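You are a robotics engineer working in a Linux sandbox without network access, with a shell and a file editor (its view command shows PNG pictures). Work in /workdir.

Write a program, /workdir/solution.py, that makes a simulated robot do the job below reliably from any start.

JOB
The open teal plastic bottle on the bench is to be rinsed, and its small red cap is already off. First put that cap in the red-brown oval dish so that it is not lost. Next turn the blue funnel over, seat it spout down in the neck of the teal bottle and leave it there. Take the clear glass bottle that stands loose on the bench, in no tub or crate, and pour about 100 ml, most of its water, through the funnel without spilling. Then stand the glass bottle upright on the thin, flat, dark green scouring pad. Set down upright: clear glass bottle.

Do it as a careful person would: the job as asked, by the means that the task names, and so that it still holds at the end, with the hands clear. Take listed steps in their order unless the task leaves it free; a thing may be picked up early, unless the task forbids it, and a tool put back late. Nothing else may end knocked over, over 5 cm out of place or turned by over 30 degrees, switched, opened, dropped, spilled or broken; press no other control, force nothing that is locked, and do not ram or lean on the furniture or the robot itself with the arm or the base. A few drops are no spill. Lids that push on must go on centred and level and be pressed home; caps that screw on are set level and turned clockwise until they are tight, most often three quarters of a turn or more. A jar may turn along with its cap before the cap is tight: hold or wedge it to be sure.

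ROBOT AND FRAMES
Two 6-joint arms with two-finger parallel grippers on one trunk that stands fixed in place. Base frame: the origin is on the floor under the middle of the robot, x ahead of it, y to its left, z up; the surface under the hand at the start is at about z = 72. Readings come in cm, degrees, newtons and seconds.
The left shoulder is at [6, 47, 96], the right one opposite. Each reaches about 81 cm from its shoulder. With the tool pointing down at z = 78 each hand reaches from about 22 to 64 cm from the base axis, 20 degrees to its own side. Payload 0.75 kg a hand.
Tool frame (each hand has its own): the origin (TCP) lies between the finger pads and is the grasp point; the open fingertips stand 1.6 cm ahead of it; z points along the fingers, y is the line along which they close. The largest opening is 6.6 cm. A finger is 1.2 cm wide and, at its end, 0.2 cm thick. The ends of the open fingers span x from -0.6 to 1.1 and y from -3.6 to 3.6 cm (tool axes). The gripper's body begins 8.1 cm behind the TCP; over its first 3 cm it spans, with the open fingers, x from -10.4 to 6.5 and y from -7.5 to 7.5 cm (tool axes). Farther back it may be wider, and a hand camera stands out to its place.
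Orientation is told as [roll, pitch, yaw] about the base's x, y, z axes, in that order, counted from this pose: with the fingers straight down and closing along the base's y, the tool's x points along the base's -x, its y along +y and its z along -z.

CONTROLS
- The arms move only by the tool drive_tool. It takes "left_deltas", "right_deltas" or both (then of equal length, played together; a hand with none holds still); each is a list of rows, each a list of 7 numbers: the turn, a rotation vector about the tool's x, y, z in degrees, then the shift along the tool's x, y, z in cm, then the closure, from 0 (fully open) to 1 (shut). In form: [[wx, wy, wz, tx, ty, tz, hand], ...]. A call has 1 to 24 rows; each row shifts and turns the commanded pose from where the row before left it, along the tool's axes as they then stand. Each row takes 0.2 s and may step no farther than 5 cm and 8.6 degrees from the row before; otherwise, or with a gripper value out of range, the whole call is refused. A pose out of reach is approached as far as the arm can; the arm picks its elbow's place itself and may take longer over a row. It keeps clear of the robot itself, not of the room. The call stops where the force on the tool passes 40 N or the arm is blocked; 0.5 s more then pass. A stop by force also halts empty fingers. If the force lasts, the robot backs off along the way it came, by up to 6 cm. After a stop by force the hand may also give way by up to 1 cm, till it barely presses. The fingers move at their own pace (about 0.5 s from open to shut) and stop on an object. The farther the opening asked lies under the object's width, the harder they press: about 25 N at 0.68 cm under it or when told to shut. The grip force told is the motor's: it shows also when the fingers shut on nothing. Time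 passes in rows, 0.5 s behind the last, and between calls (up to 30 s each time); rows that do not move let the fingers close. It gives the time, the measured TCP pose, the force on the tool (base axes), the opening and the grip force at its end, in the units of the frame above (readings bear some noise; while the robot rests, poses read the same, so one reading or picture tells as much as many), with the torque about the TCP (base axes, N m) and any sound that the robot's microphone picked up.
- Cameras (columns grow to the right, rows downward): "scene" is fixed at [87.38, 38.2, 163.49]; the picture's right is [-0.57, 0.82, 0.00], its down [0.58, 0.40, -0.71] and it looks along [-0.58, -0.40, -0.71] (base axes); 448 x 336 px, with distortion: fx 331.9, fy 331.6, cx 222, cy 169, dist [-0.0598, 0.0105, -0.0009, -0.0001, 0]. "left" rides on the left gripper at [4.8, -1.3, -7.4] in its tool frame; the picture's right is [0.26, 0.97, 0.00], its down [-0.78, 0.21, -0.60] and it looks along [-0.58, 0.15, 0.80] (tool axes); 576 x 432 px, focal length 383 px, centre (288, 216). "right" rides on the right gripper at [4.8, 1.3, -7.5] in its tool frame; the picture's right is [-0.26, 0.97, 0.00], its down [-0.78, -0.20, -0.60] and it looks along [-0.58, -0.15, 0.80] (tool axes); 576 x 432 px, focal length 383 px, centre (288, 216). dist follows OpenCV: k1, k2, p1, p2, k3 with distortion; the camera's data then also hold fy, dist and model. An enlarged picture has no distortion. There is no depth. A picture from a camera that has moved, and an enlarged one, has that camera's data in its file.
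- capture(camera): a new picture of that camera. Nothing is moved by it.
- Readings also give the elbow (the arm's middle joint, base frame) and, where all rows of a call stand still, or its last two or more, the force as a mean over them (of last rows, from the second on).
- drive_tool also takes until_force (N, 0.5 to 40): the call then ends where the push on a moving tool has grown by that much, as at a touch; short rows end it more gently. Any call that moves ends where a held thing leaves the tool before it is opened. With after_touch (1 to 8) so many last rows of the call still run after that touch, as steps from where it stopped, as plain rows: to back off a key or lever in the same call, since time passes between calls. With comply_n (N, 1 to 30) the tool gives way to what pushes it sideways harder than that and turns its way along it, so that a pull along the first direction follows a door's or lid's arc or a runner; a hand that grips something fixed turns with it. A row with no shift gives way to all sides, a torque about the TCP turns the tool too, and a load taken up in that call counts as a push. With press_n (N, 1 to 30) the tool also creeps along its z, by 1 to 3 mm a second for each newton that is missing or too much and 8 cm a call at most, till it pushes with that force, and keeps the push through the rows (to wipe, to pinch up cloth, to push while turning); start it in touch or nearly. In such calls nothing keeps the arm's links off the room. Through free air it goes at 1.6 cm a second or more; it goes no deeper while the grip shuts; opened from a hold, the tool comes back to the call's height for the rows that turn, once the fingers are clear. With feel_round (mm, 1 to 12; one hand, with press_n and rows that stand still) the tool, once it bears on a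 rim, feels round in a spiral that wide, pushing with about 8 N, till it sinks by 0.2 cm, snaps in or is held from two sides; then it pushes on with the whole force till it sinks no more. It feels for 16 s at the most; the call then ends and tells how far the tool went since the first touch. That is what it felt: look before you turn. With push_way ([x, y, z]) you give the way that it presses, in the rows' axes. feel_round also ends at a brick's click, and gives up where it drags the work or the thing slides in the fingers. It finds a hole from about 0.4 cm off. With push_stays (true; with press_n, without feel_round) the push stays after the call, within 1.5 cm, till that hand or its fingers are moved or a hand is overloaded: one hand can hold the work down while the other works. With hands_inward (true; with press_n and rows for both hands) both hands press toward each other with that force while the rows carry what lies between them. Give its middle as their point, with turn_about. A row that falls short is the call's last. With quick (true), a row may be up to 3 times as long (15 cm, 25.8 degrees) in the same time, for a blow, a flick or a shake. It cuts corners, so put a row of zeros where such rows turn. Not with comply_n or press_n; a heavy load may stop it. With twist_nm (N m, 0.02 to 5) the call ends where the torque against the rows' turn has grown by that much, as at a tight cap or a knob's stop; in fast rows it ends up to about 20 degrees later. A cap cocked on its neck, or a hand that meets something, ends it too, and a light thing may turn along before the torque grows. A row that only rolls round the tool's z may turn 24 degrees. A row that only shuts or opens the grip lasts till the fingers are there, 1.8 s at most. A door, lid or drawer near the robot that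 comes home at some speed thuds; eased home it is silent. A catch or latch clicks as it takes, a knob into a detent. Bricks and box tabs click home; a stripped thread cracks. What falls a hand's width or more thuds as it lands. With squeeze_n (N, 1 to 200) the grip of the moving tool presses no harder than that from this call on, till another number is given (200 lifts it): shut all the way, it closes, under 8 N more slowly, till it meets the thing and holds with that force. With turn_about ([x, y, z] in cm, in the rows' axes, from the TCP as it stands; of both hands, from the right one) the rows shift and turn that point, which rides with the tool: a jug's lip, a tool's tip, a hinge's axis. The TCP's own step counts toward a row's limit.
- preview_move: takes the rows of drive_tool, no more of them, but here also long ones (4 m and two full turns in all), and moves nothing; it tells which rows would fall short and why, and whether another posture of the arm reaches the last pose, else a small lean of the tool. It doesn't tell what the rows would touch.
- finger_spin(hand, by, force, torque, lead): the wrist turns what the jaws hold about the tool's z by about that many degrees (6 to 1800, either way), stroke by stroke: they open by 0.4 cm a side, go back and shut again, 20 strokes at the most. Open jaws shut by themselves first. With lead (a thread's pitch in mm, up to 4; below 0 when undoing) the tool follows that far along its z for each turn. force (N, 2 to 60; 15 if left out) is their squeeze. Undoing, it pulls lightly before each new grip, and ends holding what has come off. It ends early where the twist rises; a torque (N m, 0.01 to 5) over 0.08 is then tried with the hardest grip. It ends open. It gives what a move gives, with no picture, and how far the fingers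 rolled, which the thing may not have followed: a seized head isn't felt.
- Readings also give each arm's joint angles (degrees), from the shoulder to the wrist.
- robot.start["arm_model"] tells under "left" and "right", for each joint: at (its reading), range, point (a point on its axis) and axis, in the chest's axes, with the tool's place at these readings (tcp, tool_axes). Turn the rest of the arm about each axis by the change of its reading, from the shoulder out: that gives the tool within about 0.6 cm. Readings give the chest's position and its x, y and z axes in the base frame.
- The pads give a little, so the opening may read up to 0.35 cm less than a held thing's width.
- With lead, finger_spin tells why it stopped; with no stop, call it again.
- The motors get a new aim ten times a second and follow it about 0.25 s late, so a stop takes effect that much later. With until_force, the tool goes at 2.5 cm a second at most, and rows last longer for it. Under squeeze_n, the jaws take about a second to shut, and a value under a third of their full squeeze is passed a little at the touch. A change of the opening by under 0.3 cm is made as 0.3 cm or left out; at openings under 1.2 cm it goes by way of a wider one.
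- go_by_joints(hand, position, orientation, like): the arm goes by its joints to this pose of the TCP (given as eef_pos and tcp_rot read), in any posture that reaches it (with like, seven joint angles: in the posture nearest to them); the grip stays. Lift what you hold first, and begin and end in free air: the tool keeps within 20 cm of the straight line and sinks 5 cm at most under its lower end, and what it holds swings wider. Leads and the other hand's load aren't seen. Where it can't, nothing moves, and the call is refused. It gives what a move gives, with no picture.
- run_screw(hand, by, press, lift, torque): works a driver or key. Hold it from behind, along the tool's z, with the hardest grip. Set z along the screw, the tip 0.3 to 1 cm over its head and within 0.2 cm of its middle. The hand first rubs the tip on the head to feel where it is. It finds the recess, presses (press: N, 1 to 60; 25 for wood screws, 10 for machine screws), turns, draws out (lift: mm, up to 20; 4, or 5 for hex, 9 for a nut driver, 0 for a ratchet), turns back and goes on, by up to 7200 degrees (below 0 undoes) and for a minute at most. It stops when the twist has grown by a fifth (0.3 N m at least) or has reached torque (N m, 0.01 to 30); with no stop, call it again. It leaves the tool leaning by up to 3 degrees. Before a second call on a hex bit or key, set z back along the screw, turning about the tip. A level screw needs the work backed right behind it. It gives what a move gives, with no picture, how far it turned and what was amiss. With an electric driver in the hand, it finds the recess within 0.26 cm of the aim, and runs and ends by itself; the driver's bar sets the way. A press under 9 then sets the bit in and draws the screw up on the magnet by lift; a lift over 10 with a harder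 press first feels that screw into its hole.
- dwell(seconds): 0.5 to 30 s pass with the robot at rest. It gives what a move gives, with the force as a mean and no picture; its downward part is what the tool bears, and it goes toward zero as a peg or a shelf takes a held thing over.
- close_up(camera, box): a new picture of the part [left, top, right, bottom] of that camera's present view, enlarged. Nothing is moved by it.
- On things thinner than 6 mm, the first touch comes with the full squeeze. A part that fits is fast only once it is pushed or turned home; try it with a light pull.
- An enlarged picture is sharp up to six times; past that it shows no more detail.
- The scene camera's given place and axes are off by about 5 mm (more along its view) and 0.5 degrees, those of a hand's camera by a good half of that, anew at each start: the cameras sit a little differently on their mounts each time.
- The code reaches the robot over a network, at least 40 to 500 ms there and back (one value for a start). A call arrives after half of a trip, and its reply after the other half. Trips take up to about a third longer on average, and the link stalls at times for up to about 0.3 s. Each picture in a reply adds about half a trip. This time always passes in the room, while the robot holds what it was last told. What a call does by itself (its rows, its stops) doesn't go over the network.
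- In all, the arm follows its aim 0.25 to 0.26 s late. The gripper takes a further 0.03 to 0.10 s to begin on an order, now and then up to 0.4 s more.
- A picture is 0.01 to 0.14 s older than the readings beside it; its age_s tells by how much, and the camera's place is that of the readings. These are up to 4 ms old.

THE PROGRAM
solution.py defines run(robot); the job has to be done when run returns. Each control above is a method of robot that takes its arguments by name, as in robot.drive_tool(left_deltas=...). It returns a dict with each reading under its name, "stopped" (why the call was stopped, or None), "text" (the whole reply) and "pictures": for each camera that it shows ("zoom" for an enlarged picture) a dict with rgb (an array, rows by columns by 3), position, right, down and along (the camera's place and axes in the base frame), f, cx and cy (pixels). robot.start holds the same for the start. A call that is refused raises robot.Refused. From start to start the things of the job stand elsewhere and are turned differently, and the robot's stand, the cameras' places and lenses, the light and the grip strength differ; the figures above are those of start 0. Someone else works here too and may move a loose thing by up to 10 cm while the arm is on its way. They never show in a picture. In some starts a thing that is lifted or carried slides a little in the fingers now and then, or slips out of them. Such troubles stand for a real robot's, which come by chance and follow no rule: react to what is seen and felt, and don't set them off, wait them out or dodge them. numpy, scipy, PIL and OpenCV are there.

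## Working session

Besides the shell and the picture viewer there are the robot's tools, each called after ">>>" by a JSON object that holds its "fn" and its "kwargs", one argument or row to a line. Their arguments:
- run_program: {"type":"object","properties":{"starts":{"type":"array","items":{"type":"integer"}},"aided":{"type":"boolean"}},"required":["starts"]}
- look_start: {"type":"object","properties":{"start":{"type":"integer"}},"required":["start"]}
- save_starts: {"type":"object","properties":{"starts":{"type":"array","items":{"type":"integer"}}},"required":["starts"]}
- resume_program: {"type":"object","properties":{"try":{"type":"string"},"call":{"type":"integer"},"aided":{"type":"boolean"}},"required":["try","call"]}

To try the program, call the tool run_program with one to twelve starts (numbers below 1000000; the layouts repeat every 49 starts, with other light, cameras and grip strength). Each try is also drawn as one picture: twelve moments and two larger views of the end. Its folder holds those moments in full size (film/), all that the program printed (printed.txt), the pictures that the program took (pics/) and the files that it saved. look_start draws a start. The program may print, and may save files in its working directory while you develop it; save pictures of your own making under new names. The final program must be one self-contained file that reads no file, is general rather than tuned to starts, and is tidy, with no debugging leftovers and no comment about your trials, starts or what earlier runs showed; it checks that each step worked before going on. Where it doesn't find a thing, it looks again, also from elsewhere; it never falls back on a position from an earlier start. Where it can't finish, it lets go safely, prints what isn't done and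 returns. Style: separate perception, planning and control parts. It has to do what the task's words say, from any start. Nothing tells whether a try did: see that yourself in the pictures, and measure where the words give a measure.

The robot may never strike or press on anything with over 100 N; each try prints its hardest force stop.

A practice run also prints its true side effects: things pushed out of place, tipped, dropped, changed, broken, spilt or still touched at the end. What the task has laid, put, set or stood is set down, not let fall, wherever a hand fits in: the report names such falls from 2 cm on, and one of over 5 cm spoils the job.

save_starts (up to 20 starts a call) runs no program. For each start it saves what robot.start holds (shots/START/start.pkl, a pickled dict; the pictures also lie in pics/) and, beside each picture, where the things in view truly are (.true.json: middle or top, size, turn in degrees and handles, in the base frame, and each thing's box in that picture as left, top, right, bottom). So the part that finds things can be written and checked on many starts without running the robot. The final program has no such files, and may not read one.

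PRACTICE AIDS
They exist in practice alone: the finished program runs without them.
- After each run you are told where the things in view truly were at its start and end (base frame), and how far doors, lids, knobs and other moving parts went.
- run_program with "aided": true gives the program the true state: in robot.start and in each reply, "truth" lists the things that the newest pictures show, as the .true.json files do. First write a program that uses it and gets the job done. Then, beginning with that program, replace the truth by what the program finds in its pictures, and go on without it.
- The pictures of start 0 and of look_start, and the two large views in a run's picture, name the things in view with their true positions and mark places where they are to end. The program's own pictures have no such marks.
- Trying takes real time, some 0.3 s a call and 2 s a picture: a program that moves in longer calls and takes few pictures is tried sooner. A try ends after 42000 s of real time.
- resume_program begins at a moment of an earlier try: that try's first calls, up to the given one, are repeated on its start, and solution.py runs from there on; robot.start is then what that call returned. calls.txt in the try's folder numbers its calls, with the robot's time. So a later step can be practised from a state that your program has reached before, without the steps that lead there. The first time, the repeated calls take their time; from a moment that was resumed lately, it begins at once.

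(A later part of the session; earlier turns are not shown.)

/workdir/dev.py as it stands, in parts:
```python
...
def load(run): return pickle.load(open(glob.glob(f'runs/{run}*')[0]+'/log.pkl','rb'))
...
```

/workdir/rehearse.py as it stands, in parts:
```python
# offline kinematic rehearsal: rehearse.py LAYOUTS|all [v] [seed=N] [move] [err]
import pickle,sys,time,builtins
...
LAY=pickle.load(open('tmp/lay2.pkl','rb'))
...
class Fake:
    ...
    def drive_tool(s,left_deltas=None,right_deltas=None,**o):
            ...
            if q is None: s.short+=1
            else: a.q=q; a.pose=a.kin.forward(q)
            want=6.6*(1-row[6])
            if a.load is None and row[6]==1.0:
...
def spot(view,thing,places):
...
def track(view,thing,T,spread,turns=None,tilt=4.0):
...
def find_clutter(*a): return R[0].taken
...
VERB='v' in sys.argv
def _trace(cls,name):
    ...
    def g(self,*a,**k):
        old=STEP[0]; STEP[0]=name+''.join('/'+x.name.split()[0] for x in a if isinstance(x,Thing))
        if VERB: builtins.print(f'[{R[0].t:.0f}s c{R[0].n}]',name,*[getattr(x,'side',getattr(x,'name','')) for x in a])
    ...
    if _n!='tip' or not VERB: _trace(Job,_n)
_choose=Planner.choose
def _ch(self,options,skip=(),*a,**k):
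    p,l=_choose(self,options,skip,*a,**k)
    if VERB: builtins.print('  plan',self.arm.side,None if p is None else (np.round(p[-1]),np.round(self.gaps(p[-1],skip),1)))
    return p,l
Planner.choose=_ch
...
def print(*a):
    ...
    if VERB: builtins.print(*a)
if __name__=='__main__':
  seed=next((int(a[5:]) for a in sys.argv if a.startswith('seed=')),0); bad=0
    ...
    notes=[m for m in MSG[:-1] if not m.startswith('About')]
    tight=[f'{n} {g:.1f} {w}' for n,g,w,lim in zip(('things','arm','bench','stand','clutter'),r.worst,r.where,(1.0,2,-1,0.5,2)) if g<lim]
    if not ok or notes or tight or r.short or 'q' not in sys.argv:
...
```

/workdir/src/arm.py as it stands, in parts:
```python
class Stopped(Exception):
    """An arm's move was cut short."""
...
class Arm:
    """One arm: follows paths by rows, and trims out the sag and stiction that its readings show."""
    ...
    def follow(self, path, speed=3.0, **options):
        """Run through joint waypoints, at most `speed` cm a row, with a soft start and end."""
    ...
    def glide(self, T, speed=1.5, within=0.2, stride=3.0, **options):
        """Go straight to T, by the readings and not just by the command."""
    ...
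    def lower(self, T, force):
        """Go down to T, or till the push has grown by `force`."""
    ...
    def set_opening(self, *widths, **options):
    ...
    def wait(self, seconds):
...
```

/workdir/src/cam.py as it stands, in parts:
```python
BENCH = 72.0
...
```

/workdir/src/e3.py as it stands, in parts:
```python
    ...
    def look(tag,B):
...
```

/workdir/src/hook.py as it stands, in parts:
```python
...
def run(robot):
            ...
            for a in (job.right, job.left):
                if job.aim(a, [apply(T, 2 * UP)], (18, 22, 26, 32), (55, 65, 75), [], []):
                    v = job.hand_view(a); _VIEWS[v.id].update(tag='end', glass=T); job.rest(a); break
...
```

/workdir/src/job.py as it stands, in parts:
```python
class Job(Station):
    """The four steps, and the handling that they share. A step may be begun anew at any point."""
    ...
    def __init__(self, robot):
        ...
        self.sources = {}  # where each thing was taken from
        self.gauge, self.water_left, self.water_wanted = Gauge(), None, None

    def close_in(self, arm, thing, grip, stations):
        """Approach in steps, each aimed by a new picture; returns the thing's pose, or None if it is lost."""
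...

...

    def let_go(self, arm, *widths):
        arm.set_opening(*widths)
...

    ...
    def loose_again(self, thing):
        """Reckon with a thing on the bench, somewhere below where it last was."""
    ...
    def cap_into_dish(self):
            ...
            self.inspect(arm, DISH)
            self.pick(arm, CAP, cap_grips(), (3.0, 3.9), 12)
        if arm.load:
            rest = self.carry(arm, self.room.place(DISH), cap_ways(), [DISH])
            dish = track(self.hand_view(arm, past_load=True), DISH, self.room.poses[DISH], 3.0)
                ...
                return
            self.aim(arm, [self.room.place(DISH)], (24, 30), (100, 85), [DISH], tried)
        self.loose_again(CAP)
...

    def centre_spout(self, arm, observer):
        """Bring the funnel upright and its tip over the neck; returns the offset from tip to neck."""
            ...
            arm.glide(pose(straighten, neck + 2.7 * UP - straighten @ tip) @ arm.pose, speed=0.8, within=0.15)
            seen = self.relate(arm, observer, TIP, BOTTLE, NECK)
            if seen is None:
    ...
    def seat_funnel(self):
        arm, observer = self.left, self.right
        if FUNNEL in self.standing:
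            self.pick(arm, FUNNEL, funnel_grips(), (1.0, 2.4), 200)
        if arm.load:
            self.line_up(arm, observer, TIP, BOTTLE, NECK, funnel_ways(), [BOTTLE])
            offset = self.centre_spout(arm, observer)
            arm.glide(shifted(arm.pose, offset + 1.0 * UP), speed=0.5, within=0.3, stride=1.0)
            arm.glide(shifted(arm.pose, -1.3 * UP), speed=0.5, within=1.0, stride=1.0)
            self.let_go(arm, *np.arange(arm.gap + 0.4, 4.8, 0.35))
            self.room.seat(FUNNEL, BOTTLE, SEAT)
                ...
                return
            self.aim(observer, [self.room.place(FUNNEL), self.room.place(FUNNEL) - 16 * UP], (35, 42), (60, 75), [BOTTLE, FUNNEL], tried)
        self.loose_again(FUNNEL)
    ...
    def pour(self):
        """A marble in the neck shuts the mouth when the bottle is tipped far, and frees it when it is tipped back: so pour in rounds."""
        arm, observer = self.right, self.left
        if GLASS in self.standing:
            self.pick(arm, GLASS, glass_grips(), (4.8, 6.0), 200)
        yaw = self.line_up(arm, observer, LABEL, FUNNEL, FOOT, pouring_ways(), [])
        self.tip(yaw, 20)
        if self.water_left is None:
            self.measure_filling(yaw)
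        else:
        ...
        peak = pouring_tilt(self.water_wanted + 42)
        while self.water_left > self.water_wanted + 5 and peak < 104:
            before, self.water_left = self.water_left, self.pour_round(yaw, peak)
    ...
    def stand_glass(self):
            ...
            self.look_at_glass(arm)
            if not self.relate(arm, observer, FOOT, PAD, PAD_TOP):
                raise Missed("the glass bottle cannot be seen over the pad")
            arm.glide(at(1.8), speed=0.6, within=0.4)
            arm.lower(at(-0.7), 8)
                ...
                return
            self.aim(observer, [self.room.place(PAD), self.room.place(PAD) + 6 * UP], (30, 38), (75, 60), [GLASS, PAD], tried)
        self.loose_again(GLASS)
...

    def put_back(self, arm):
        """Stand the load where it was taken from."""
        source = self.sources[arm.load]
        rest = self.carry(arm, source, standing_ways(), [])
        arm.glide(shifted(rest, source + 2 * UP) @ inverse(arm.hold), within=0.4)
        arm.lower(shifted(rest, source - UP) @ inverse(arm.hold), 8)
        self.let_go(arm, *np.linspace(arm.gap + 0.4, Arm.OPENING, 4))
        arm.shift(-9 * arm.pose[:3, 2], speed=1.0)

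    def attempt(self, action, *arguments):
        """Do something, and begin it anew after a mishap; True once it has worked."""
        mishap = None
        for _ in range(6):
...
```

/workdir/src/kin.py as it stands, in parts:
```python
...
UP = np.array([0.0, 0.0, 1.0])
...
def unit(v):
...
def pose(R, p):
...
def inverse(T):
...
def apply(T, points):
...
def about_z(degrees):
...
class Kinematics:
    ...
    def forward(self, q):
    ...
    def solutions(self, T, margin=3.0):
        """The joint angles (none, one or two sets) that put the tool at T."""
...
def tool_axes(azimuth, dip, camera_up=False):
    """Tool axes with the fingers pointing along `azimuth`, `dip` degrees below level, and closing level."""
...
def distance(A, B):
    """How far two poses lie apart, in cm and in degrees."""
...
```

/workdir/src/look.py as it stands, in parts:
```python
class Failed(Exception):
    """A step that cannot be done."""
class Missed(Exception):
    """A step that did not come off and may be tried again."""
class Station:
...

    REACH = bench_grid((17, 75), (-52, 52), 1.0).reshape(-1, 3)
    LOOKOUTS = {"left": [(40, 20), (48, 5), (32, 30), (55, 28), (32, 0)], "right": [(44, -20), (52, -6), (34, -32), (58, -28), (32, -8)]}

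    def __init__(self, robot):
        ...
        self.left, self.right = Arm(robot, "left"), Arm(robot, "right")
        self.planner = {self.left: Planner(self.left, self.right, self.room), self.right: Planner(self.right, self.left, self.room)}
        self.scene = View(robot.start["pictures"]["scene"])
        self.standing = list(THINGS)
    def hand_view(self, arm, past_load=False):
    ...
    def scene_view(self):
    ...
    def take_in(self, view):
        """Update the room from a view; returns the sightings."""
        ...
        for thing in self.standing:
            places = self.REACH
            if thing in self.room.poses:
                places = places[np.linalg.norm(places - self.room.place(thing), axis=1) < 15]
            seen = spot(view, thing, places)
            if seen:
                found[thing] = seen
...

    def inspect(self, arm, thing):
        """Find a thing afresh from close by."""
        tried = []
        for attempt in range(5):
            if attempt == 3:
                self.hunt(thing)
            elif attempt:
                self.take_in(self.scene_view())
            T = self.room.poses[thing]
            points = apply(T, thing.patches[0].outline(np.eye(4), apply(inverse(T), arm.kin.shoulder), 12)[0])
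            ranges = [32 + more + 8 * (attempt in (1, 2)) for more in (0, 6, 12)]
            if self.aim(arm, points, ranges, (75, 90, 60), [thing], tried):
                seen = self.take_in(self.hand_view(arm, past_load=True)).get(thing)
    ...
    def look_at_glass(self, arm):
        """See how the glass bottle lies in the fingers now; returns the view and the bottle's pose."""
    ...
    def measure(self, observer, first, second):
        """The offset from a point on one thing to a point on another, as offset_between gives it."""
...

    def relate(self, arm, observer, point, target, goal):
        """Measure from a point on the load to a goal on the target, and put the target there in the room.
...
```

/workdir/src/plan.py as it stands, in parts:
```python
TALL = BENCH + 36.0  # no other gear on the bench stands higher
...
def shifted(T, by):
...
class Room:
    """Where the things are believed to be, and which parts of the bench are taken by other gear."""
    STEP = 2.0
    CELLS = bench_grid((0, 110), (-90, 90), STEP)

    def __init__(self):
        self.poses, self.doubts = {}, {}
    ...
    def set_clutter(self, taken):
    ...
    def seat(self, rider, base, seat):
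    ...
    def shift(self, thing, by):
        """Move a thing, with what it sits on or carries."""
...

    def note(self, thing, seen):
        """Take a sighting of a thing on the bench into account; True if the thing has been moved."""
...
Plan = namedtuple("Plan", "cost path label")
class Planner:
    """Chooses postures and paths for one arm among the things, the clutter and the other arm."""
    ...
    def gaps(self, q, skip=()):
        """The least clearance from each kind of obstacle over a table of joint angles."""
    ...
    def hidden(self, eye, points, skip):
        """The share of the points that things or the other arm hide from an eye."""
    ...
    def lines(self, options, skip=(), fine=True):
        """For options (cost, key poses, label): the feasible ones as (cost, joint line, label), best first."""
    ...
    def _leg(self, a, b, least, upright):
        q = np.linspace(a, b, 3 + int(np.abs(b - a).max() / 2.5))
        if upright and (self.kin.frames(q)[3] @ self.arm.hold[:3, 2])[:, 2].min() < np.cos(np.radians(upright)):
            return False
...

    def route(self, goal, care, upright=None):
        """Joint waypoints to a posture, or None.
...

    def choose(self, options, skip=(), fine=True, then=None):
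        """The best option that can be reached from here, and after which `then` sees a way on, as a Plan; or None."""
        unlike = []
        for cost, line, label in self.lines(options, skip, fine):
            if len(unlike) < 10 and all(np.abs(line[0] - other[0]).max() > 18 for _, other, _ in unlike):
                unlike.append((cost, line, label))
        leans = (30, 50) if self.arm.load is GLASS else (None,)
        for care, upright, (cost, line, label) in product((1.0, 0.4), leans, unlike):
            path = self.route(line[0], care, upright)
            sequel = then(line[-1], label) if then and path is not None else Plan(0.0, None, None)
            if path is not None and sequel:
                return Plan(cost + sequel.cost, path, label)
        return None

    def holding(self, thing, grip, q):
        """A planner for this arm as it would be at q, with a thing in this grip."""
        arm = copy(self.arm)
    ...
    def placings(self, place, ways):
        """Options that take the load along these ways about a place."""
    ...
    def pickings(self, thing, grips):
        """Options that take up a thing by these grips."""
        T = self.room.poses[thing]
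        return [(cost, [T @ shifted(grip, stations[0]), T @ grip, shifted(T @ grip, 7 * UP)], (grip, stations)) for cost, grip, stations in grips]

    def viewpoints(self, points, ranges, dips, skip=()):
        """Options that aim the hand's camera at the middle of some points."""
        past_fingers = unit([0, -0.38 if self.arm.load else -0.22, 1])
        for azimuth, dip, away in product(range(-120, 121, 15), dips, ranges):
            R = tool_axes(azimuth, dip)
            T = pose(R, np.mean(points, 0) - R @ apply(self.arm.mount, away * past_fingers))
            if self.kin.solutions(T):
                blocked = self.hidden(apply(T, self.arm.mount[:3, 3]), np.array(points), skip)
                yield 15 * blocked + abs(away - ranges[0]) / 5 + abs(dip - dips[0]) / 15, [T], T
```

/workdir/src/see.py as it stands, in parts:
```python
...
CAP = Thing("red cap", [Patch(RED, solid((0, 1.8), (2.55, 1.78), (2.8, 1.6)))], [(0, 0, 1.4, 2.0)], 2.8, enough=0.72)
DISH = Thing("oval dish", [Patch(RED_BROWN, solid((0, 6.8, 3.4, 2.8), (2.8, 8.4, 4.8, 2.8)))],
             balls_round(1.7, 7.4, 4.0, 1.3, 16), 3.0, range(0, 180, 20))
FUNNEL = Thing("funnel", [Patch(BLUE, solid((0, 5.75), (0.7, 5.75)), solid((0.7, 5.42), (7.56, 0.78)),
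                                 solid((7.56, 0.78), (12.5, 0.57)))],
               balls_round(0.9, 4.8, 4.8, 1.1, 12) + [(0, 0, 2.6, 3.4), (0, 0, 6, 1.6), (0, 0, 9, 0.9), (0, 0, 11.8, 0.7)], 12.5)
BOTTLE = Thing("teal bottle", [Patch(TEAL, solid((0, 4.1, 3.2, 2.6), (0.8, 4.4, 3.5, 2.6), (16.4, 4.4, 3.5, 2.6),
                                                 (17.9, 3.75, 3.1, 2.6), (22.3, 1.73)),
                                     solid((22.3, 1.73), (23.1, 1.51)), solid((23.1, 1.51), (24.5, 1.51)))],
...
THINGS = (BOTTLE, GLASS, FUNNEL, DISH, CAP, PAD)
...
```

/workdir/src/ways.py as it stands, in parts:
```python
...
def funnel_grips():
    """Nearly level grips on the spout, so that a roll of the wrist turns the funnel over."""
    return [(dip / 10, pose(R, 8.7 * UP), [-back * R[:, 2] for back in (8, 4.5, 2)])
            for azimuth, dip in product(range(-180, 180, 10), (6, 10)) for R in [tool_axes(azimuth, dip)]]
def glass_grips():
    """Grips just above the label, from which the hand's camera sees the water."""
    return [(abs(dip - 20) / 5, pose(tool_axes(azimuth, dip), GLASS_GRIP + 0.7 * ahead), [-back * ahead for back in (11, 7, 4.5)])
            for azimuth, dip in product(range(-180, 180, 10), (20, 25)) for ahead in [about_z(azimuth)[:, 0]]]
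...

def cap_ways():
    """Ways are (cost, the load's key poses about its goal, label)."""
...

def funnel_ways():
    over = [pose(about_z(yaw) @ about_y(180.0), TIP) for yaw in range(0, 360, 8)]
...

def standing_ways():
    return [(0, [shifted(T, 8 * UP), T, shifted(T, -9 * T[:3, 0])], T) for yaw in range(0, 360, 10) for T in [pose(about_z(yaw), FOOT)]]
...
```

```bash
cd /workdir && cat > ed.py <<'E'
def sub(f,a,b):
    s=open('/workdir/src/'+f).read(); assert s.count(a)==1,(f,a,s.count(a)); open('/workdir/src/'+f,'w').write(s.replace(a,b))
def between(f,a,b,new):
    s=open('/workdir/src/'+f).read(); i=s.index(a); j=s.index(b,i+1) if b else len(s); open('/workdir/src/'+f,'w').write(s[:i]+new+s[j:])
E
python - <<'E'
from ed import *
between('plan.py','    def choose(','    def holding(','''    def choose(self, options, skip=(), fine=True, then=None):
        """A plan for the best option that can be reached from here, or None. `then` plans what is to follow an option."""
        weighed, open_ = [], []
        for cost, line, label in self.lines(options, skip, fine):
            if len(weighed) < 12 and all(np.abs(line[0] - q).max() > 18 for q in weighed):
                weighed.append(line[0])
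                sequel = then(line[-1], label) if then else Plan(0.0, None, None)
                open_ += [(cost + sequel.cost, line[0], label)] if sequel else []
        leans = (30, 50) if self.arm.load is GLASS else (180,)
        for (concession, (care, upright)), (cost, q, label) in product(enumerate(product((1.0, 0.4), leans)), sorted(open_, key=lambda a: a[0])):
            path = self.route(q, care, upright)
            if path is not None:
                return Plan(cost + 2 * concession, path, label)
        return None

''')
sub('plan.py','''        if upright and (self.kin''','''        if upright < 180 and (self.kin''')
sub('plan.py','def route(self, goal, care, upright=None):','def route(self, goal, care, upright):')
sub('plan.py','''    def note(self, thing, seen):''','''    def haunts(self, thing):
        """The places on the bench where a thing may be by now."""
        if thing not in self.poses:
            return self.REACH
        return self.REACH[np.linalg.norm(self.REACH - self.place(thing), axis=1) < 14 + self.doubts[thing]]

    def note(self, thing, seen):''')
sub('plan.py','''    CELLS = bench_grid((0, 110), (-90, 90), STEP)
''','''    CELLS = bench_grid((0, 110), (-90, 90), STEP)
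    REACH = bench_grid((16, 77), (-58, 56), 1.0).reshape(-1, 3)
''')
sub('plan.py','''        T = self.room.poses[thing]
        return [(cost, [T @ shifted(grip, stations[0]), T @ grip, shifted(T @ grip, 7 * UP)], (grip, stations)) for cost, grip, stations in grips]
''','''        T = self.room.poses[thing]
        return [(cost, [T @ shifted(grip, stations[0]), T @ grip, shifted(T @ grip, 7 * UP)], (grip, stations))
                for cost, grip, stations in grips]

    def plan_carry(self, errand):
        return self.choose(self.placings(apply(self.room.poses[errand.target], errand.goal), errand.ways), errand.skip)

    def plan_pick(self, errand):
        """A plan to take up the errand's thing such that it can then be brought to its goal."""
        def then(q, label):
            return self.holding(errand.thing, label[0], q).plan_carry(errand)

        return self.choose(self.pickings(errand.thing, errand.grips), [errand.thing], then=then)
''')
sub('ways.py','for back in (8, 4.5, 2)]','for back in (12, 8, 4.5, 2)]')
sub('ways.py','for back in (11, 7, 4.5)]','for back in (13, 8.5, 4.5)]')
s=open('src/ways.py').read()
s+='''

# A thing, its grips, the finger gaps that mean it is held, the squeeze for it, the point on it that goes to a goal on a target,
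# the ways about that goal, and the things that it may touch there.
Errand = namedtuple("Errand", "thing grips widths squeeze point target goal ways skip")
CAP_TO_DISH = Errand(CAP, cap_grips(), (3.0, 3.9), 12, FOOT, DISH, FOOT, cap_ways(), [DISH])
FUNNEL_TO_NECK = Errand(FUNNEL, funnel_grips(), (1.0, 2.4), 200, TIP, BOTTLE, NECK, funnel_ways(), [BOTTLE])
GLASS_TO_FUNNEL = Errand(GLASS, glass_grips(), (4.8, 6.0), 200, LABEL, FUNNEL, FOOT, pouring_ways(), [])
GLASS_TO_PAD = GLASS_TO_FUNNEL._replace(point=FOOT, target=PAD, goal=PAD_TOP, ways=standing_ways(), skip=[PAD])
'''
open('src/ways.py','w').write(s)

sub('look.py','''    REACH = bench_grid((17, 75), (-52, 52), 1.0).reshape(-1, 3)
    LOOKOUTS = {"left": [(40, 20), (48, 5), (32, 30), (55, 28), (32, 0)], "right": [(44, -20), (52, -6), (34, -32), (58, -28), (32, -8)]}
''','''    LOOKOUTS = {"left": [(40, 20), (46, 42), (48, 5), (30, 30), (57, 26), (32, 0)],
                "right": [(44, -20), (46, -42), (52, -6), (30, -32), (58, -28), (32, -8)]}
''')
sub('look.py','''        self.planner = {self.left: Planner(self.left, self.right, self.room), self.right: Planner(self.right, self.left, self.room)}
''','''        self.other = {self.left: self.right, self.right: self.left}
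        self.planner = {arm: Planner(arm, other, self.room) for arm, other in self.other.items()}
''')
sub('look.py','''            places = self.REACH
            if thing in self.room.poses:
                places = places[np.linalg.norm(places - self.room.place(thing), axis=1) < 15]
            seen = spot(view, thing, places)
''','''            seen = spot(view, thing, self.room.haunts(thing))
''')
between('look.py','    def go(','    def inspect(','''    @staticmethod
    def go(arm, planning, speed=3.0):
        """Travel as `planning` lays out from where the arm is; returns the plan's label, or None if there is no way."""
        for _ in range(3):
            plan = planning()
            if plan is None:
                return None
            if np.abs(arm.q - plan.path).max() > 1.5:
                arm.follow(plan.path, speed)
            if np.abs(arm.q - plan.path[-1]).max() < 25:
                return plan.label
        raise Stopped(arm, "the planned posture was not reached")

    def visit(self, arm, options):
        return self.go(arm, lambda: self.planner[arm].choose(options, fine=False)) is not None

    def rest(self, arm):
        """Take an empty hand out of the way, to its own side."""
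        rests = [pose(tool_axes(0, 90), arm.kin.shoulder + [ahead, 0, 22]) for ahead in (22, 28)]
        if arm.load is None and all(distance(arm.pose, T)[0] > 3 for T in rests):
            self.visit(arm, [(0, [T], T) for T in rests])

    def aim(self, arm, points, ranges, dips, skip, tried):
        """Bring a hand's camera to a view of some points, from elsewhere than the poses tried, and add it to these."""
        options = self.planner[arm].viewpoints(points, ranges, dips, skip)
        reached = self.visit(arm, [o for o in options if all(distance(o[2], T)[0] > 10 for T in tried)])
        tried.append(arm.pose)
        return reached

    def look_out(self, arm, number):
        """Take a high view of one part of the bench."""
        options = self.planner[arm].viewpoints([[*self.LOOKOUTS[arm.side][number], BENCH]], (56, 52, 62), (100, 90, 80))
        self.visit(arm, [o for o in options if o[2][2, 3] > TALL + 3])
        return self.hand_view(arm)

    def survey(self):
        views = [self.look_out(arm, number) for number in (0, 1) for arm in self.other] + [self.scene_view()]
        for view in views:
            self.take_in(view)
        for thing in THINGS:
            if thing not in self.room.poses:
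                views += self.hunt(thing)
        self.room.set_clutter(find_clutter(views, Room.CELLS, self.room.poses))

    def hunt(self, thing):
        """Search the whole bench for a thing with the free hands; returns the views taken."""
        self.room.doubts[thing] = 200.0
        views = []
        for number, arm in product((2, 3, 4, 5, 0, 1), self.other):
            if arm.load is None:
                views.append(self.look_out(arm, number))
                if thing in self.take_in(views[-1]):
                    return views
        raise Failed(f"the {thing.name} cannot be found")

''')
sub('look.py','''        tried = []
        for attempt in range(5):
            if attempt == 3:
                self.hunt(thing)
            elif attempt:
                self.take_in(self.scene_view())
''','''        tried = []
        for attempt in range(5):
            if attempt == 3:
                self.hunt(thing)
            elif attempt:
                self.take_in(self.scene_view())
            self.rest(self.other[arm])
''')
s=open('src/look.py').read()
s+='''
    def still_there(self, thing, seen):
        """Whether the camera of a sighting, which has not moved since, still shows the thing at that place."""
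        again = track(self.hand_view(seen.view.hand) if seen.view.hand else self.scene_view(), thing, seen.T, 1.0)
        return again is not None and distance(again.T, seen.T)[0] < 1.0 + 0.02 * seen.range
'''
open('src/look.py','w').write(s)

between('job.py','    def close_in(','    def let_go(','''    def close_in(self, arm, thing, grip, stations, leeway):
        """Approach in steps, each aimed by a new picture; returns the thing's pose, or None if it is not within `leeway`."""
        T = self.room.poses[thing]
        for k, (station, spread) in enumerate(zip(stations, (5.0, 1.6, 1.0, 1.0))):
            arm.glide(T @ shifted(grip, station), within=0.25 if k else 0.5)
            seen = track(self.hand_view(arm), thing, T, spread, tilt=2.0 if k else 4.0)
            if seen is None or distance(seen.T, T)[0] > leeway:
                return None
            T = seen.T
        arm.glide(T @ shifted(grip, stations[-1]))
        arm.glide(T @ grip, speed=0.8, stride=1.6)
        return T

    def pick(self, arm, errand):
        thing = errand.thing
        for attempt in range(5):
            self.inspect(arm, thing)
            chosen = self.go(arm, lambda: self.planner[arm].plan_pick(errand))
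            if chosen is None:
                raise Missed(f"there is no way to take the {thing.name} to the {errand.target.name}")
            outside = arm.pose
            T = self.close_in(arm, thing, *chosen, 7.0 if attempt else 4.0)
            if T is not None:
                arm.set_opening(0, squeeze_n=errand.squeeze)
                arm.wait(0.4)
                if errand.widths[0] < arm.gap < errand.widths[1]:
                    arm.load, arm.hold, arm.width = thing, centred(inverse(arm.pose) @ T), arm.gap
                    self.sources[thing] = T[:3, 3]
                    self.standing.remove(thing)
                    arm.shift(7 * UP, speed=0.6)
                    return
                arm.set_opening(Arm.OPENING)
            arm.glide(outside, within=1.0)
            if attempt:
                errand = errand._replace(grips=[(cost + 4 * (distance(grip, chosen[0])[1] < 25), grip, stations)
                                                for cost, grip, stations in errand.grips])
        raise Failed(f"the {thing.name} could not be picked up")

    def carry(self, arm, errand):
        """Carry the load to the start of the best of its ways; returns that way's label."""
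        self.rest(self.other[arm])
        label = self.go(arm, lambda: self.planner[arm].plan_carry(errand), speed=2.0)
        if label is None:
            self.put_back(arm)
            raise Missed(f"there is no way to bring the {errand.thing.name} to the {errand.target.name}")
        if arm.load is GLASS:
            self.look_at_glass(arm)
        return label

    def line_up(self, arm, errand):
        """Carry the load to its goal, and have the other hand measure how it lies there.

        Returns the way's label and the sighting of the target."""
        observer, tried = self.other[arm], []
        for attempt in range(6):
            place = apply(self.room.poses[errand.target], errand.goal)
            label = self.carry(arm, errand)
            held = apply(arm.pose @ arm.hold, 5 * UP)
            points = np.linspace(held, place + 0.3 * (place - held), 5)
            away = 14 + np.linalg.norm(points[-1] - points[0])
            self.aim(observer, points, (away, away + 6, away + 12, away + 20), (65, 80, 50), [errand.target], tried)
            seen = self.relate(arm, errand)
            if seen is None:
                self.take_in(self.hand_view(observer))
                self.take_in(self.scene_view())
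            elif np.linalg.norm(apply(self.room.poses[errand.target], errand.goal) - place) < 6 and (seen[0].view.hand or attempt > 2):
                return label, seen[1]
        raise Failed(f"the {arm.load.name} cannot be lined up with the {errand.target.name}")

''')
between('look.py','    def relate(','    def still_there','''    def relate(self, arm, errand):
        """Measure with the other hand from the load to its goal, and put the target there in the room.

        Returns the sightings of load and target, or None."""
        held, there = arm.pose @ arm.hold, self.room.poses[errand.target]
        found = self.measure(self.other[arm], (arm.load, held, errand.point), (errand.target, there, errand.goal))
        if found is None:
            return None
        self.room.shift(errand.target, apply(held, errand.point) + found[0] - apply(there, errand.goal))
        return found[1:]

''')
sub('job.py','self.pick(arm, CAP, cap_grips(), (3.0, 3.9), 12)','self.pick(arm, CAP_TO_DISH)')
sub('job.py','rest = self.carry(arm, self.room.place(DISH), cap_ways(), [DISH])','rest = self.carry(arm, CAP_TO_DISH)')
sub('job.py','def centre_spout(self, arm, observer):','def centre_spout(self, arm):')
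sub('job.py','seen = self.relate(arm, observer, TIP, BOTTLE, NECK)','seen = self.relate(arm, FUNNEL_TO_NECK)')
sub('job.py','''        arm, observer = self.left, self.right
        if FUNNEL in self.standing:
            self.pick(arm, FUNNEL, funnel_grips(), (1.0, 2.4), 200)
        if arm.load:
            self.line_up(arm, observer, TIP, BOTTLE, NECK, funnel_ways(), [BOTTLE])
            offset = self.centre_spout(arm, observer)
''','''        if FUNNEL in self.standing:
            self.funnel_arm = self.handier(FUNNEL_TO_NECK)
            self.pick(self.funnel_arm, FUNNEL_TO_NECK)
        arm, observer = self.funnel_arm, self.other[self.funnel_arm]
        if arm.load:
            self.line_up(arm, FUNNEL_TO_NECK)
            offset = self.centre_spout(arm)
''')
sub('job.py','''    def pick(self, arm, errand):''','''    def handier(self, errand):
        """The arm that is better placed for an errand."""
        for arm in self.other:
            self.rest(arm)
        plans = {arm: planner.plan_pick(errand) for arm, planner in self.planner.items()}
        return min(plans, key=lambda arm: plans[arm].cost if plans[arm] else np.inf)

    def pick(self, arm, errand):''')
sub('job.py','''        self.gauge, self.water_left''','''        self.funnel_arm = None
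        self.gauge, self.water_left''')
sub('job.py','''        arm, observer = self.right, self.left
        if GLASS in self.standing:
            self.pick(arm, GLASS, glass_grips(), (4.8, 6.0), 200)
        yaw = self.line_up(arm, observer, LABEL, FUNNEL, FOOT, pouring_ways(), [])
''','''        if GLASS in self.standing:
            self.pick(self.right, GLASS_TO_FUNNEL)
        yaw, funnel = self.line_up(self.right, GLASS_TO_FUNNEL)
''')
sub('job.py','''        while self.water_left > self.water_wanted + 5 and peak < 104:''','''        while self.water_left > self.water_wanted + 5 and peak < 104 and self.still_there(FUNNEL, funnel):''')
sub('job.py','''            self.pick(arm, GLASS, glass_grips(), (4.8, 6.0), 200)
        if arm.load:
            self.rest(observer)
            rest = self.line_up(arm, observer, FOOT, PAD, PAD_TOP, standing_ways(), [PAD])
''','''            self.pick(arm, GLASS_TO_PAD)
        if arm.load:
            rest, _ = self.line_up(arm, GLASS_TO_PAD)
''')
sub('job.py','''            if not self.relate(arm, observer, FOOT, PAD, PAD_TOP):
                raise Missed("the glass bottle cannot be seen over the pad")
''','''            self.relate(arm, GLASS_TO_PAD)
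''')
between('job.py','    def put_back(','    def attempt(','''    def put_back(self, arm):
        """Stand the load where it was taken from or, if there is no way there, straight below."""
        thing, planner = arm.load, self.planner[arm]
        self.rest(self.other[arm])
        rest = self.go(arm, lambda: planner.choose(planner.placings(self.sources[thing], setting_ways())), speed=2.0)
        T = arm.pose @ arm.hold if rest is None else shifted(rest, self.sources[thing])
        arm.lower(shifted(T, (BENCH - 3 - T[2, 3]) * UP) @ inverse(arm.hold), 8)
        self.let_go(arm, *np.linspace(arm.gap + 0.4, Arm.OPENING, 4))
        self.loose_again(thing)
        arm.shift(-9 * arm.pose[:3, 2], speed=1.0)

''')
sub('ways.py','''def standing_ways():''','''def setting_ways():
    return [(0, [shifted(T, 7 * UP), T], T) for yaw in range(0, 360, 10) for T in [pose(about_z(yaw), FOOT)]]


def standing_ways():''')
between('ways.py','def cap_ways','def funnel_ways','''def setting_ways(height):
    """Ways are (cost, the load's key poses about its goal, label)."""
    return [(0, [shifted(T, 9 * UP), T], T) for yaw in range(0, 360, 12) for T in [pose(about_z(yaw), height * UP)]]


''')
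between('ways.py','def setting_ways():','def standing_ways','')
sub('ways.py','cap_ways()','setting_ways(0.9)')
sub('job.py','setting_ways()','setting_ways(0)')
s=open('rehearse.py').read()
s=s.replace('''    p,l=_choose(self,options,skip,*a,**k)
    if VERB: builtins.print('  plan',self.arm.side,None if p is None else (np.round(p[-1]),np.round(self.gaps(p[-1],skip),1)))
    return p,l''','''    DEPTH[0]+=1; p=_choose(self,options,skip,*a,**k); DEPTH[0]-=1
    if VERB and (not DEPTH[0] or 'vv' in sys.argv): builtins.print('  '*DEPTH[0],' plan',self.arm.side,p and (round(p.cost,1),np.round(p.path[-1]),np.round(self.gaps(p.path[-1],skip),1)))
    return p''').replace("_choose=Planner.choose","_choose=Planner.choose; DEPTH=[0]").replace("''.join('/'+x.name.split()[0] for x in a if isinstance(x,Thing))","''.join('/'+getattr(x,'thing',x).name.split()[0] for x in a if isinstance(x,(Thing,Errand)))")
s=s.replace("(1.0,2,-1,0.5,2)) if g<lim]","(1.0,2,-1,0.5,2)) if g<lim and (w!='r:tip' or g<0)]")
open('rehearse.py','w').write(s)
E
cat > reh.sh <<'E'
#!/bin/sh
cd /workdir; export OMP_NUM_THREADS=1
python rehearse.py 0:25 $* > tmp/r0.txt 2>&1 & python rehearse.py 25:49 $* > tmp/r1.txt 2>&1; wait; cat tmp/r0.txt tmp/r1.txt | cut -c1-260
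E
chmod +x reh.sh; time ./reh.sh
```

```text
 0 ok  358s llr   (8)
 1 ok  433s llr   (10)
 2 ok  478s llr   (10)
 3 ok  413s llr   (7)
 4 ok  332s llr   (7)
 5 ok  341s llr   (6)
 6 ok  478s llr   (9)
 7 ok  415s llr   (7)
 8 ok  464s llr   (9)
 9 ok  428s llr   (8)
10 BAD 216s lrr   Trying again: too little water has come out. Giving up: the glass bottle cannot be lined up with the funnel. (7)
11 ok  405s llr  arm 1.7 r:back_away (7)
12 ok  379s llr   (6)
13 ok  428s llr   (8)
14 ok  456s llr   (10)
15 ok  642s llr  things 0.3 l:close_in/funnel (11)
16 ok  375s llr   (7)
17 ok  599s llr  clutter 1.9 l:pick/funnel (10)
18 ok  400s llr   (7)
19 ok  416s llr   (8)
20 ok  418s llr   (6)
21 ok  400s llr   (8)
22 ok  438s llr   (8)
23 ok  413s llr   (8)
24 ok  414s llr   (8)
bad 1
25 ok  387s llr   (8)
26 ok  431s llr  arm 1.6 r:back_away (7)
27 ok  426s llr   (8)
28 BAD 376s llr   Trying again: the glass bottle cannot be seen standing on the pad. Giving up: the glass bottle cannot be found. (8)
29 BAD 438s llr   Trying again: there is no way to bring the glass bottle to the scouring pad. Trying again: there is no way to take the glass bottle to the scouring pad. Trying again: there is no way to take the glass bottle to the scouring pad. (11)
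30 ok  357s llr   (7)
31 ok  388s llr   (7)
32 ok  394s llr   (6)
33 ok  417s llr   (7)
34 ok  340s llr   (7)
35 ok  431s llr   (8)
36 ok  388s llr   (7)
37 ok  397s llr   (7)
38 ok  559s llr   (9)
39 ok  517s llr   (11)
40 BAD 115s l   Trying again: there is no way to take the funnel to the teal bottle. Trying again: there is no way to take the funnel to the teal bottle. Trying again: there is no way to take the funnel to the teal bottle. (3)
41 ok  445s llr   (5)
42 ok  361s llr   (7)
43 ok  423s llr   (8)
44 ok  398s llr   (8)
45 ok  481s llr   (9)
46 ok  416s llr   (8)
47 ok  366s llr   (7)
48 ok  374s llr   (8)
bad 3
real	3m20.007s
user	6m16.592s
sys	0m4.497s
```

```bash
cd /workdir && export OMP_NUM_THREADS=1; (python rehearse.py 10 v | tail -32 | cut -c1-140 > tmp/o1.txt &) ; python rehearse.py 28 v | grep -A22 stand_glass | head -24| cut -c1-140; python rehearse.py 29 v vv | grep -A14 stand_glass | head -24| cut -c1-140; cat tmp/o1.txt;  python rehearse.py 15 v | cut -c1-140 | head -50
```

```text
[298s c179] stand_glass
[298s c179] line_up right 
[298s c179] rest left
  plan left (np.float64(0.8), array([  0., -11.,  78.,   0., 112.,   0.]), array([45.2, 46. , 44.5, 37.3, 10.5]))
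  plan right (np.float64(6.5), array([  33.,   48.,   76., -107.,   32.,  122.]), array([ 4.7, 46. ,  7.8, 25.4,  7.9]))
  plan left (np.float64(3.9), array([ 61.,  51.,  46., -26.,  50.,  43.]), array([ 4.8,  6.3, 17.1, 20.6, 28.5]))
[321s c188] back_away right
  plan left None
  plan left None
  plan left None
Trying again: the glass bottle cannot be seen standing on the pad.
[326s c191] stand_glass
[326s c191] pick right 
[326s c191] inspect right glass bottle
[326s c191] rest left
  plan left (np.float64(1.5), array([  0., -11.,  78.,   0., 112.,   0.]), array([45.2, 46. , 44.5, 37.3, 10.5]))
  plan right (np.float64(1.6), array([31., 27., 72., -4., 66., 17.]), array([ 6.8, 46. , 22.2, 33.4, 17.6]))
[338s c194] rest left
  plan right (np.float64(0.5), array([ 17.,  15.,  79.,   7.,  73., -29.]), array([17.2, 46. , 28.5, 35.5, 18.1]))
[340s c195] rest left
  plan right (np.float64(1.6), array([ -1.,  12.,  98.,  31.,  58., -75.]), array([22. , 46. , 22.9, 31.9,  9.5]))
[342s c196] hunt glass bottle
  plan left (np.float64(1.6), array([ 45.,  16.,  50.,   0., 114., -15.]), array([24.1, 46. , 42.1, 34.5, 26.4]))
  plan right (np.float64(2.0), array([ 17.,  17.,  56.,  10., 104., -70.]), array([22.2, 31. , 38.4, 36. , 23.4]))
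[415s c245] stand_glass
[415s c245] line_up right 
[415s c245] rest left
  plan left (np.float64(0.7), array([  0., -11.,  78.,   0., 112.,   0.]), array([41.5, 46. , 44.5, 37.3, 13.2]))
  plan right None
[419s c246] put_back right
[419s c246] rest left
  plan right (np.float64(9.2), array([ 52.,  35., 101., -69.,  83., 137.]), array([ 7.4, 46. ,  8.2, 16.1, 14.7]))
Trying again: there is no way to bring the glass bottle to the scouring pad.
[435s c253] stand_glass
[435s c253] pick right 
[435s c253] inspect right glass bottle
[435s c253] rest left
  plan right (np.float64(0.7), array([ 53.,  16.,  90., -15.,  77., 102.]), array([ 6. , 46. , 22.2, 18.9, 23.5]))
    plan right None
    plan right None
    plan right None
    plan right None
    plan right None
    plan right None
    plan right None
    plan right None
    plan right None
    plan right None
  plan left None
[158s c87] rest left
  plan right (np.float64(2.6), array([ 32., -20., 115., -69.,  53.,  81.]), array([ 9. , 46. , 36.1, 35.3, 19.8]))
  plan left None
Trying again: too little water has come out.
[198s c116] pour
[198s c116] line_up right 
[198s c116] rest left
  plan right (np.float64(2.6), array([ 32., -20., 116., -69.,  53.,  81.]), array([ 9. , 46. , 36.1, 35.2, 19.9]))
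  plan left None
[198s c116] rest left
  plan right (np.float64(2.6), array([ 33., -20., 115., -69.,  53.,  81.]), array([ 9. , 46. , 36.1, 35.3, 19.9]))
  plan left None
[198s c116] rest left
  plan right (np.float64(2.6), array([ 32., -20., 115., -69.,  53.,  81.]), array([ 9. , 46. , 36.1, 35.3, 19.9]))
  plan left None
[198s c116] rest left
  plan right (np.float64(2.6), array([ 32., -20., 115., -69.,  53.,  81.]), array([ 9. , 46. , 36.1, 35.3, 19.9]))
  plan left None
[198s c116] rest left
  plan right (np.float64(2.6), array([ 32., -20., 115., -69.,  53.,  81.]), array([ 9. , 46. , 36.1, 35.3, 19.9]))
  plan left None
[198s c116] rest left
  plan right (np.float64(2.6), array([ 32., -20., 115., -69.,  53.,  81.]), array([ 9. , 46. , 36.1, 35.3, 19.8]))
  plan left None
Giving up: the glass bottle cannot be lined up with the funnel.
[198s c116] put_back right
[198s c116] rest left
  plan right (np.float64(9.1), array([ 31.,  28., 116., -58.,  88., 148.]), array([ 6.6, 46. ,  8.3, 16.3, 20.1]))
Not done: pour 100 ml through the funnel; stand the glass bottle on the pad.
10 BAD 216s lrr   Trying again: too little water has come out. Giving up: the glass bottle cannot be lined up with the funnel. (7)
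bad 1
[0s c0] survey
  plan left (np.float64(1.0), array([ 63.,   3.,  68.,   0., 109.,  63.]), array([46. , 46. , 42.1, 31.5,  6.1]))
  plan right (np.float64(1.1), array([ 39., -11.,  84.,   0., 108.,  -6.]), array([46. , 30.3, 42.1, 32.3,  6.1]))
  plan left (np.float64(1.0), array([ 33.,  -4.,  76.,   0., 108.,  63.]), array([46. , 42.9, 42.1, 34.1,  6.1]))
  plan right (np.float64(1.0), array([ -2.,   4.,  63., -11., 113., -96.]), array([46. , 46. , 44.6, 38.5,  8.6]))
[14s c4] cap_into_dish
[14s c4] inspect left oval dish
[14s c4] rest right
  plan right (np.float64(0.7), array([  0., -11.,  78.,   0., 112.,   0.]), array([21.1, 46. , 44.5, 37.3, 26.5]))
  plan left (np.float64(0.7), array([ 66.,   7., 109., -14.,  55.,  58.]), array([18. , 46. , 19.1, 10.9, 28.9]))
[20s c6] pick left 
[20s c6] inspect left red cap
[20s c6] rest right
  plan left (np.float64(0.2), array([ 71.,  17.,  96., -12.,  57.,  46.]), array([18. , 44. , 18.7,  9.3, 30. ]))
  plan left (np.float64(6.9), array([ 57.,  51.,  51.,   0.,  78., 132.]), array([ 7.2, 41.1, 10.8, 14.9, 25.2]))
[26s c8] close_in left red cap   
[55s c30] rest right
  plan left (np.float64(3.6), array([ 47.,  33.,  83.,   0.,  63., 131.]), array([11.5, 46. ,  9.3, 17.6, 21.8]))
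[70s c42] seat_funnel
[70s c42] rest left
  plan left (np.float64(1.4), array([  0., -11.,  78.,   0., 112.,   0.]), array([45.2, 46. , 44.5, 37.3,  9.5]))
[76s c44] rest right
  plan left (np.float64(4.6), array([ 32.,  43., 139.,  -1., -86.,  -0.]), array([ 5.6, 46. ,  4.3,  6.1, 11.3]))
  plan right None
[76s c44] pick left 
[76s c44] inspect left funnel
[76s c44] rest right
  plan left (np.float64(0.7), array([ 38.,   4., 106.,  -2.,  55.,   9.]), array([16.8, 46. , 22.2, 22.8, 15.5]))
  plan left (np.float64(3.8), array([ 19.,  43., 137., -24., -84.,   0.]), array([ 6.6, 46. ,  4.3,  9.4,  8.2]))
[85s c46] close_in left funnel   
[131s c83] inspect left funnel
[131s c83] rest right
  plan left (np.float64(1.8), array([ 38.,   4., 106.,  -2.,  55.,   9.]), array([16.8, 46. , 22.2, 22.8, 15.5]))
  plan left (np.float64(3.8), array([ 19.,  43., 137., -24., -84.,   0.]), array([ 6.5, 46. ,  4.3,  9.4,  8.3]))
[140s c85] close_in left funnel   
[186s c122] inspect left funnel
[186s c122] rest right
  plan left (np.float64(1.8), array([ 38.,   4., 106.,  -2.,  55.,   9.]), array([16.8, 46. , 22.2, 22.8, 15.6]))
  plan left (np.float64(7.8), array([ 19.,  43., 137., -24., -84.,   0.]), array([ 6.6, 46. ,  4.3,  9.4,  8.2]))
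[195s c124] close_in left funnel   
[240s c161] inspect left funnel
[240s c161] rest right
  plan left (np.float64(1.8), array([ 38.,   4., 106.,  -2.,  55.,   9.]), array([16.8, 46. , 22.2, 22.8, 15.5]))
  plan left (np.float64(8.6), array([ 55.,  38., 133.,  43., -73.,  -6.]), array([ 5.1, 46. ,  5.7,  2.9, 18.5]))
[250s c163] close_in left funnel   
[285s c193] line_up left 
[285s c193] rest right
  plan left (np.float64(1.3), array([ 66.,  44.,  65.,  39., -36., 142.]), array([23.8, 21.5, 22.8, 19.9, 28.8]))
  plan right (np.float64(0.5), array([ 43., -23.,  92.,   1.,  86.,  -2.]), array([24.3, 10.6, 44.9, 34.9, 40.6]))
[326s c212] back_away left
```

```bash
cd /workdir && python - <<'E'
from ed import *
s=open('rehearse.py').read()
s=s.replace("            else: a.q=q; a.pose=a.kin.forward(q)\n","            else: a.q=np.clip(a.q,q-Arm.PLAY,q+Arm.PLAY); a.pose=a.kin.forward(a.q)\n")
s=s.replace("p and (round(p.cost,1),np.round(p.path[-1]),np.round(self.gaps(p.path[-1],skip),1))","*(p and (round(float(p.cost),1),np.round(p.path[-1]),np.round(self.gaps(p.path[-1],skip),1)) or [None])")
open('rehearse.py','w').write(s)
between('plan.py','    def viewpoints(',None,'''    def viewpoints(self, points, best_range, best_dip, skip=()):
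        """Options that aim the hand's camera at the middle of some points."""
        past_fingers = unit([0, -0.38 if self.arm.load else -0.22, 1])
        for azimuth, steeper, farther in product(range(-120, 121, 15), (0, 15, -15, -30), (0, 6, 12, 20, 30)):
            R = tool_axes(azimuth, best_dip + steeper)
            T = pose(R, np.mean(points, 0) - R @ apply(self.arm.mount, (best_range + farther) * past_fingers))
            if self.kin.solutions(T):
                blocked = self.hidden(apply(T, self.arm.mount[:3, 3]), np.array(points), skip)
                yield 15 * blocked + farther / 5 + abs(steeper) / 15, [T], T
''')
sub('look.py','def aim(self, arm, points, ranges, dips, skip, tried):','def aim(self, arm, points, best_range, best_dip, skip, tried):')
sub('look.py','viewpoints(points, ranges, dips, skip)','viewpoints(points, best_range, best_dip, skip)')
sub('look.py','(56, 52, 62), (100, 90, 80))','52, 95)')
sub('look.py','''            ranges = [32 + more + 8 * (attempt in (1, 2)) for more in (0, 6, 12)]
            if self.aim(arm, points, ranges, (75, 90, 60), [thing], tried):''','''            if self.aim(arm, points, 40 if attempt in (1, 2) else 32, 75, [thing], tried):''')
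sub('job.py','''            away = 14 + np.linalg.norm(points[-1] - points[0])
            self.aim(observer, points, (away, away + 6, away + 12, away + 20), (65, 80, 50), [errand.target], tried)''','''            self.aim(observer, points, 14 + np.linalg.norm(points[-1] - points[0]), 65, [errand.target], tried)''')
sub('job.py','(24, 30), (100, 85)','24, 100')
sub('job.py','(35, 42), (60, 75)','35, 60')
sub('job.py','(30, 38), (75, 60)','30, 75')
sub('hook.py','(18, 22, 26, 32), (55, 65, 75)','18, 60')
E
export OMP_NUM_THREADS=1; python rehearse.py 10,15,28 ; cat > tmp/d.py <<'E'
import sys; sys.argv=['x','29']
exec(open('rehearse.py').read().replace("__name__=='__main__'","False"))
r=R[0]=Fake(LAY[29],np.random.default_rng(0),None); job=Job(r); job.survey()
for t in THINGS: job.room.poses[t]=r.world[t]; print(t.name,r.world[t][:3,3])
job.room.seat(FUNNEL,BOTTLE,SEAT); job.rest(job.left)
p=job.planner[job.right].holding(GLASS,GLASS_TO_PAD.grips[0][1],job.right.q); p.arm.gap=5.3
for cost,keys,label in p.placings(apply(job.room.poses[PAD],PAD_TOP),GLASS_TO_PAD.ways):
    sol=[p.kin.solutions(T) for T in keys]
    if all(sol): builtins.print(round(np.degrees(np.arctan2(label[1,0],label[0,0]))),[s[0].round() for s in sol][1],[p.gaps(s[0],[PAD])[[0,4]] for s in sol])
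E
python tmp/d.py
```

```text
10 ok  331s lrr   (7)
15 ok  326s llr   (8)
28 ok  318s llr   (8)
bad 0
10 [  47.   65.   58. -102.   35.  119.] [array([-4.4,  9.7]), array([-6.1,  9.7]), array([-5.5, 18.6])]
20 [  44.   62.   65. -121.   27.  133.] [array([-3.9,  9.7]), array([-5.4,  9.7]), array([-5. , 18.2])]
30 [  41.   60.   69. -150.   21.  155.] [array([-3.2,  9.6]), array([-4.8,  9.6]), array([-5.6, 17.4])]
40 [ 38.  59.  70.  -7. -19.   6.] [array([-4.1,  9.4]), array([-5.7,  9.4]), array([-3.9, 16.3])]
50 [  34.   60.   68.  139.   23. -146.] [array([-3.4,  9.2]), array([-5. ,  9.2]), array([-2., 15.])]
60 [  31.   63.   63.  114.   30. -127.] [array([-1.8,  9.1]), array([-3.4,  9.1]), array([-0.1, 12. ])]
70 [  28.   66.   55.   96.   39. -115.] [array([-0.2,  8.6]), array([-1.7,  8.6]), array([1.8, 8.2])]
```

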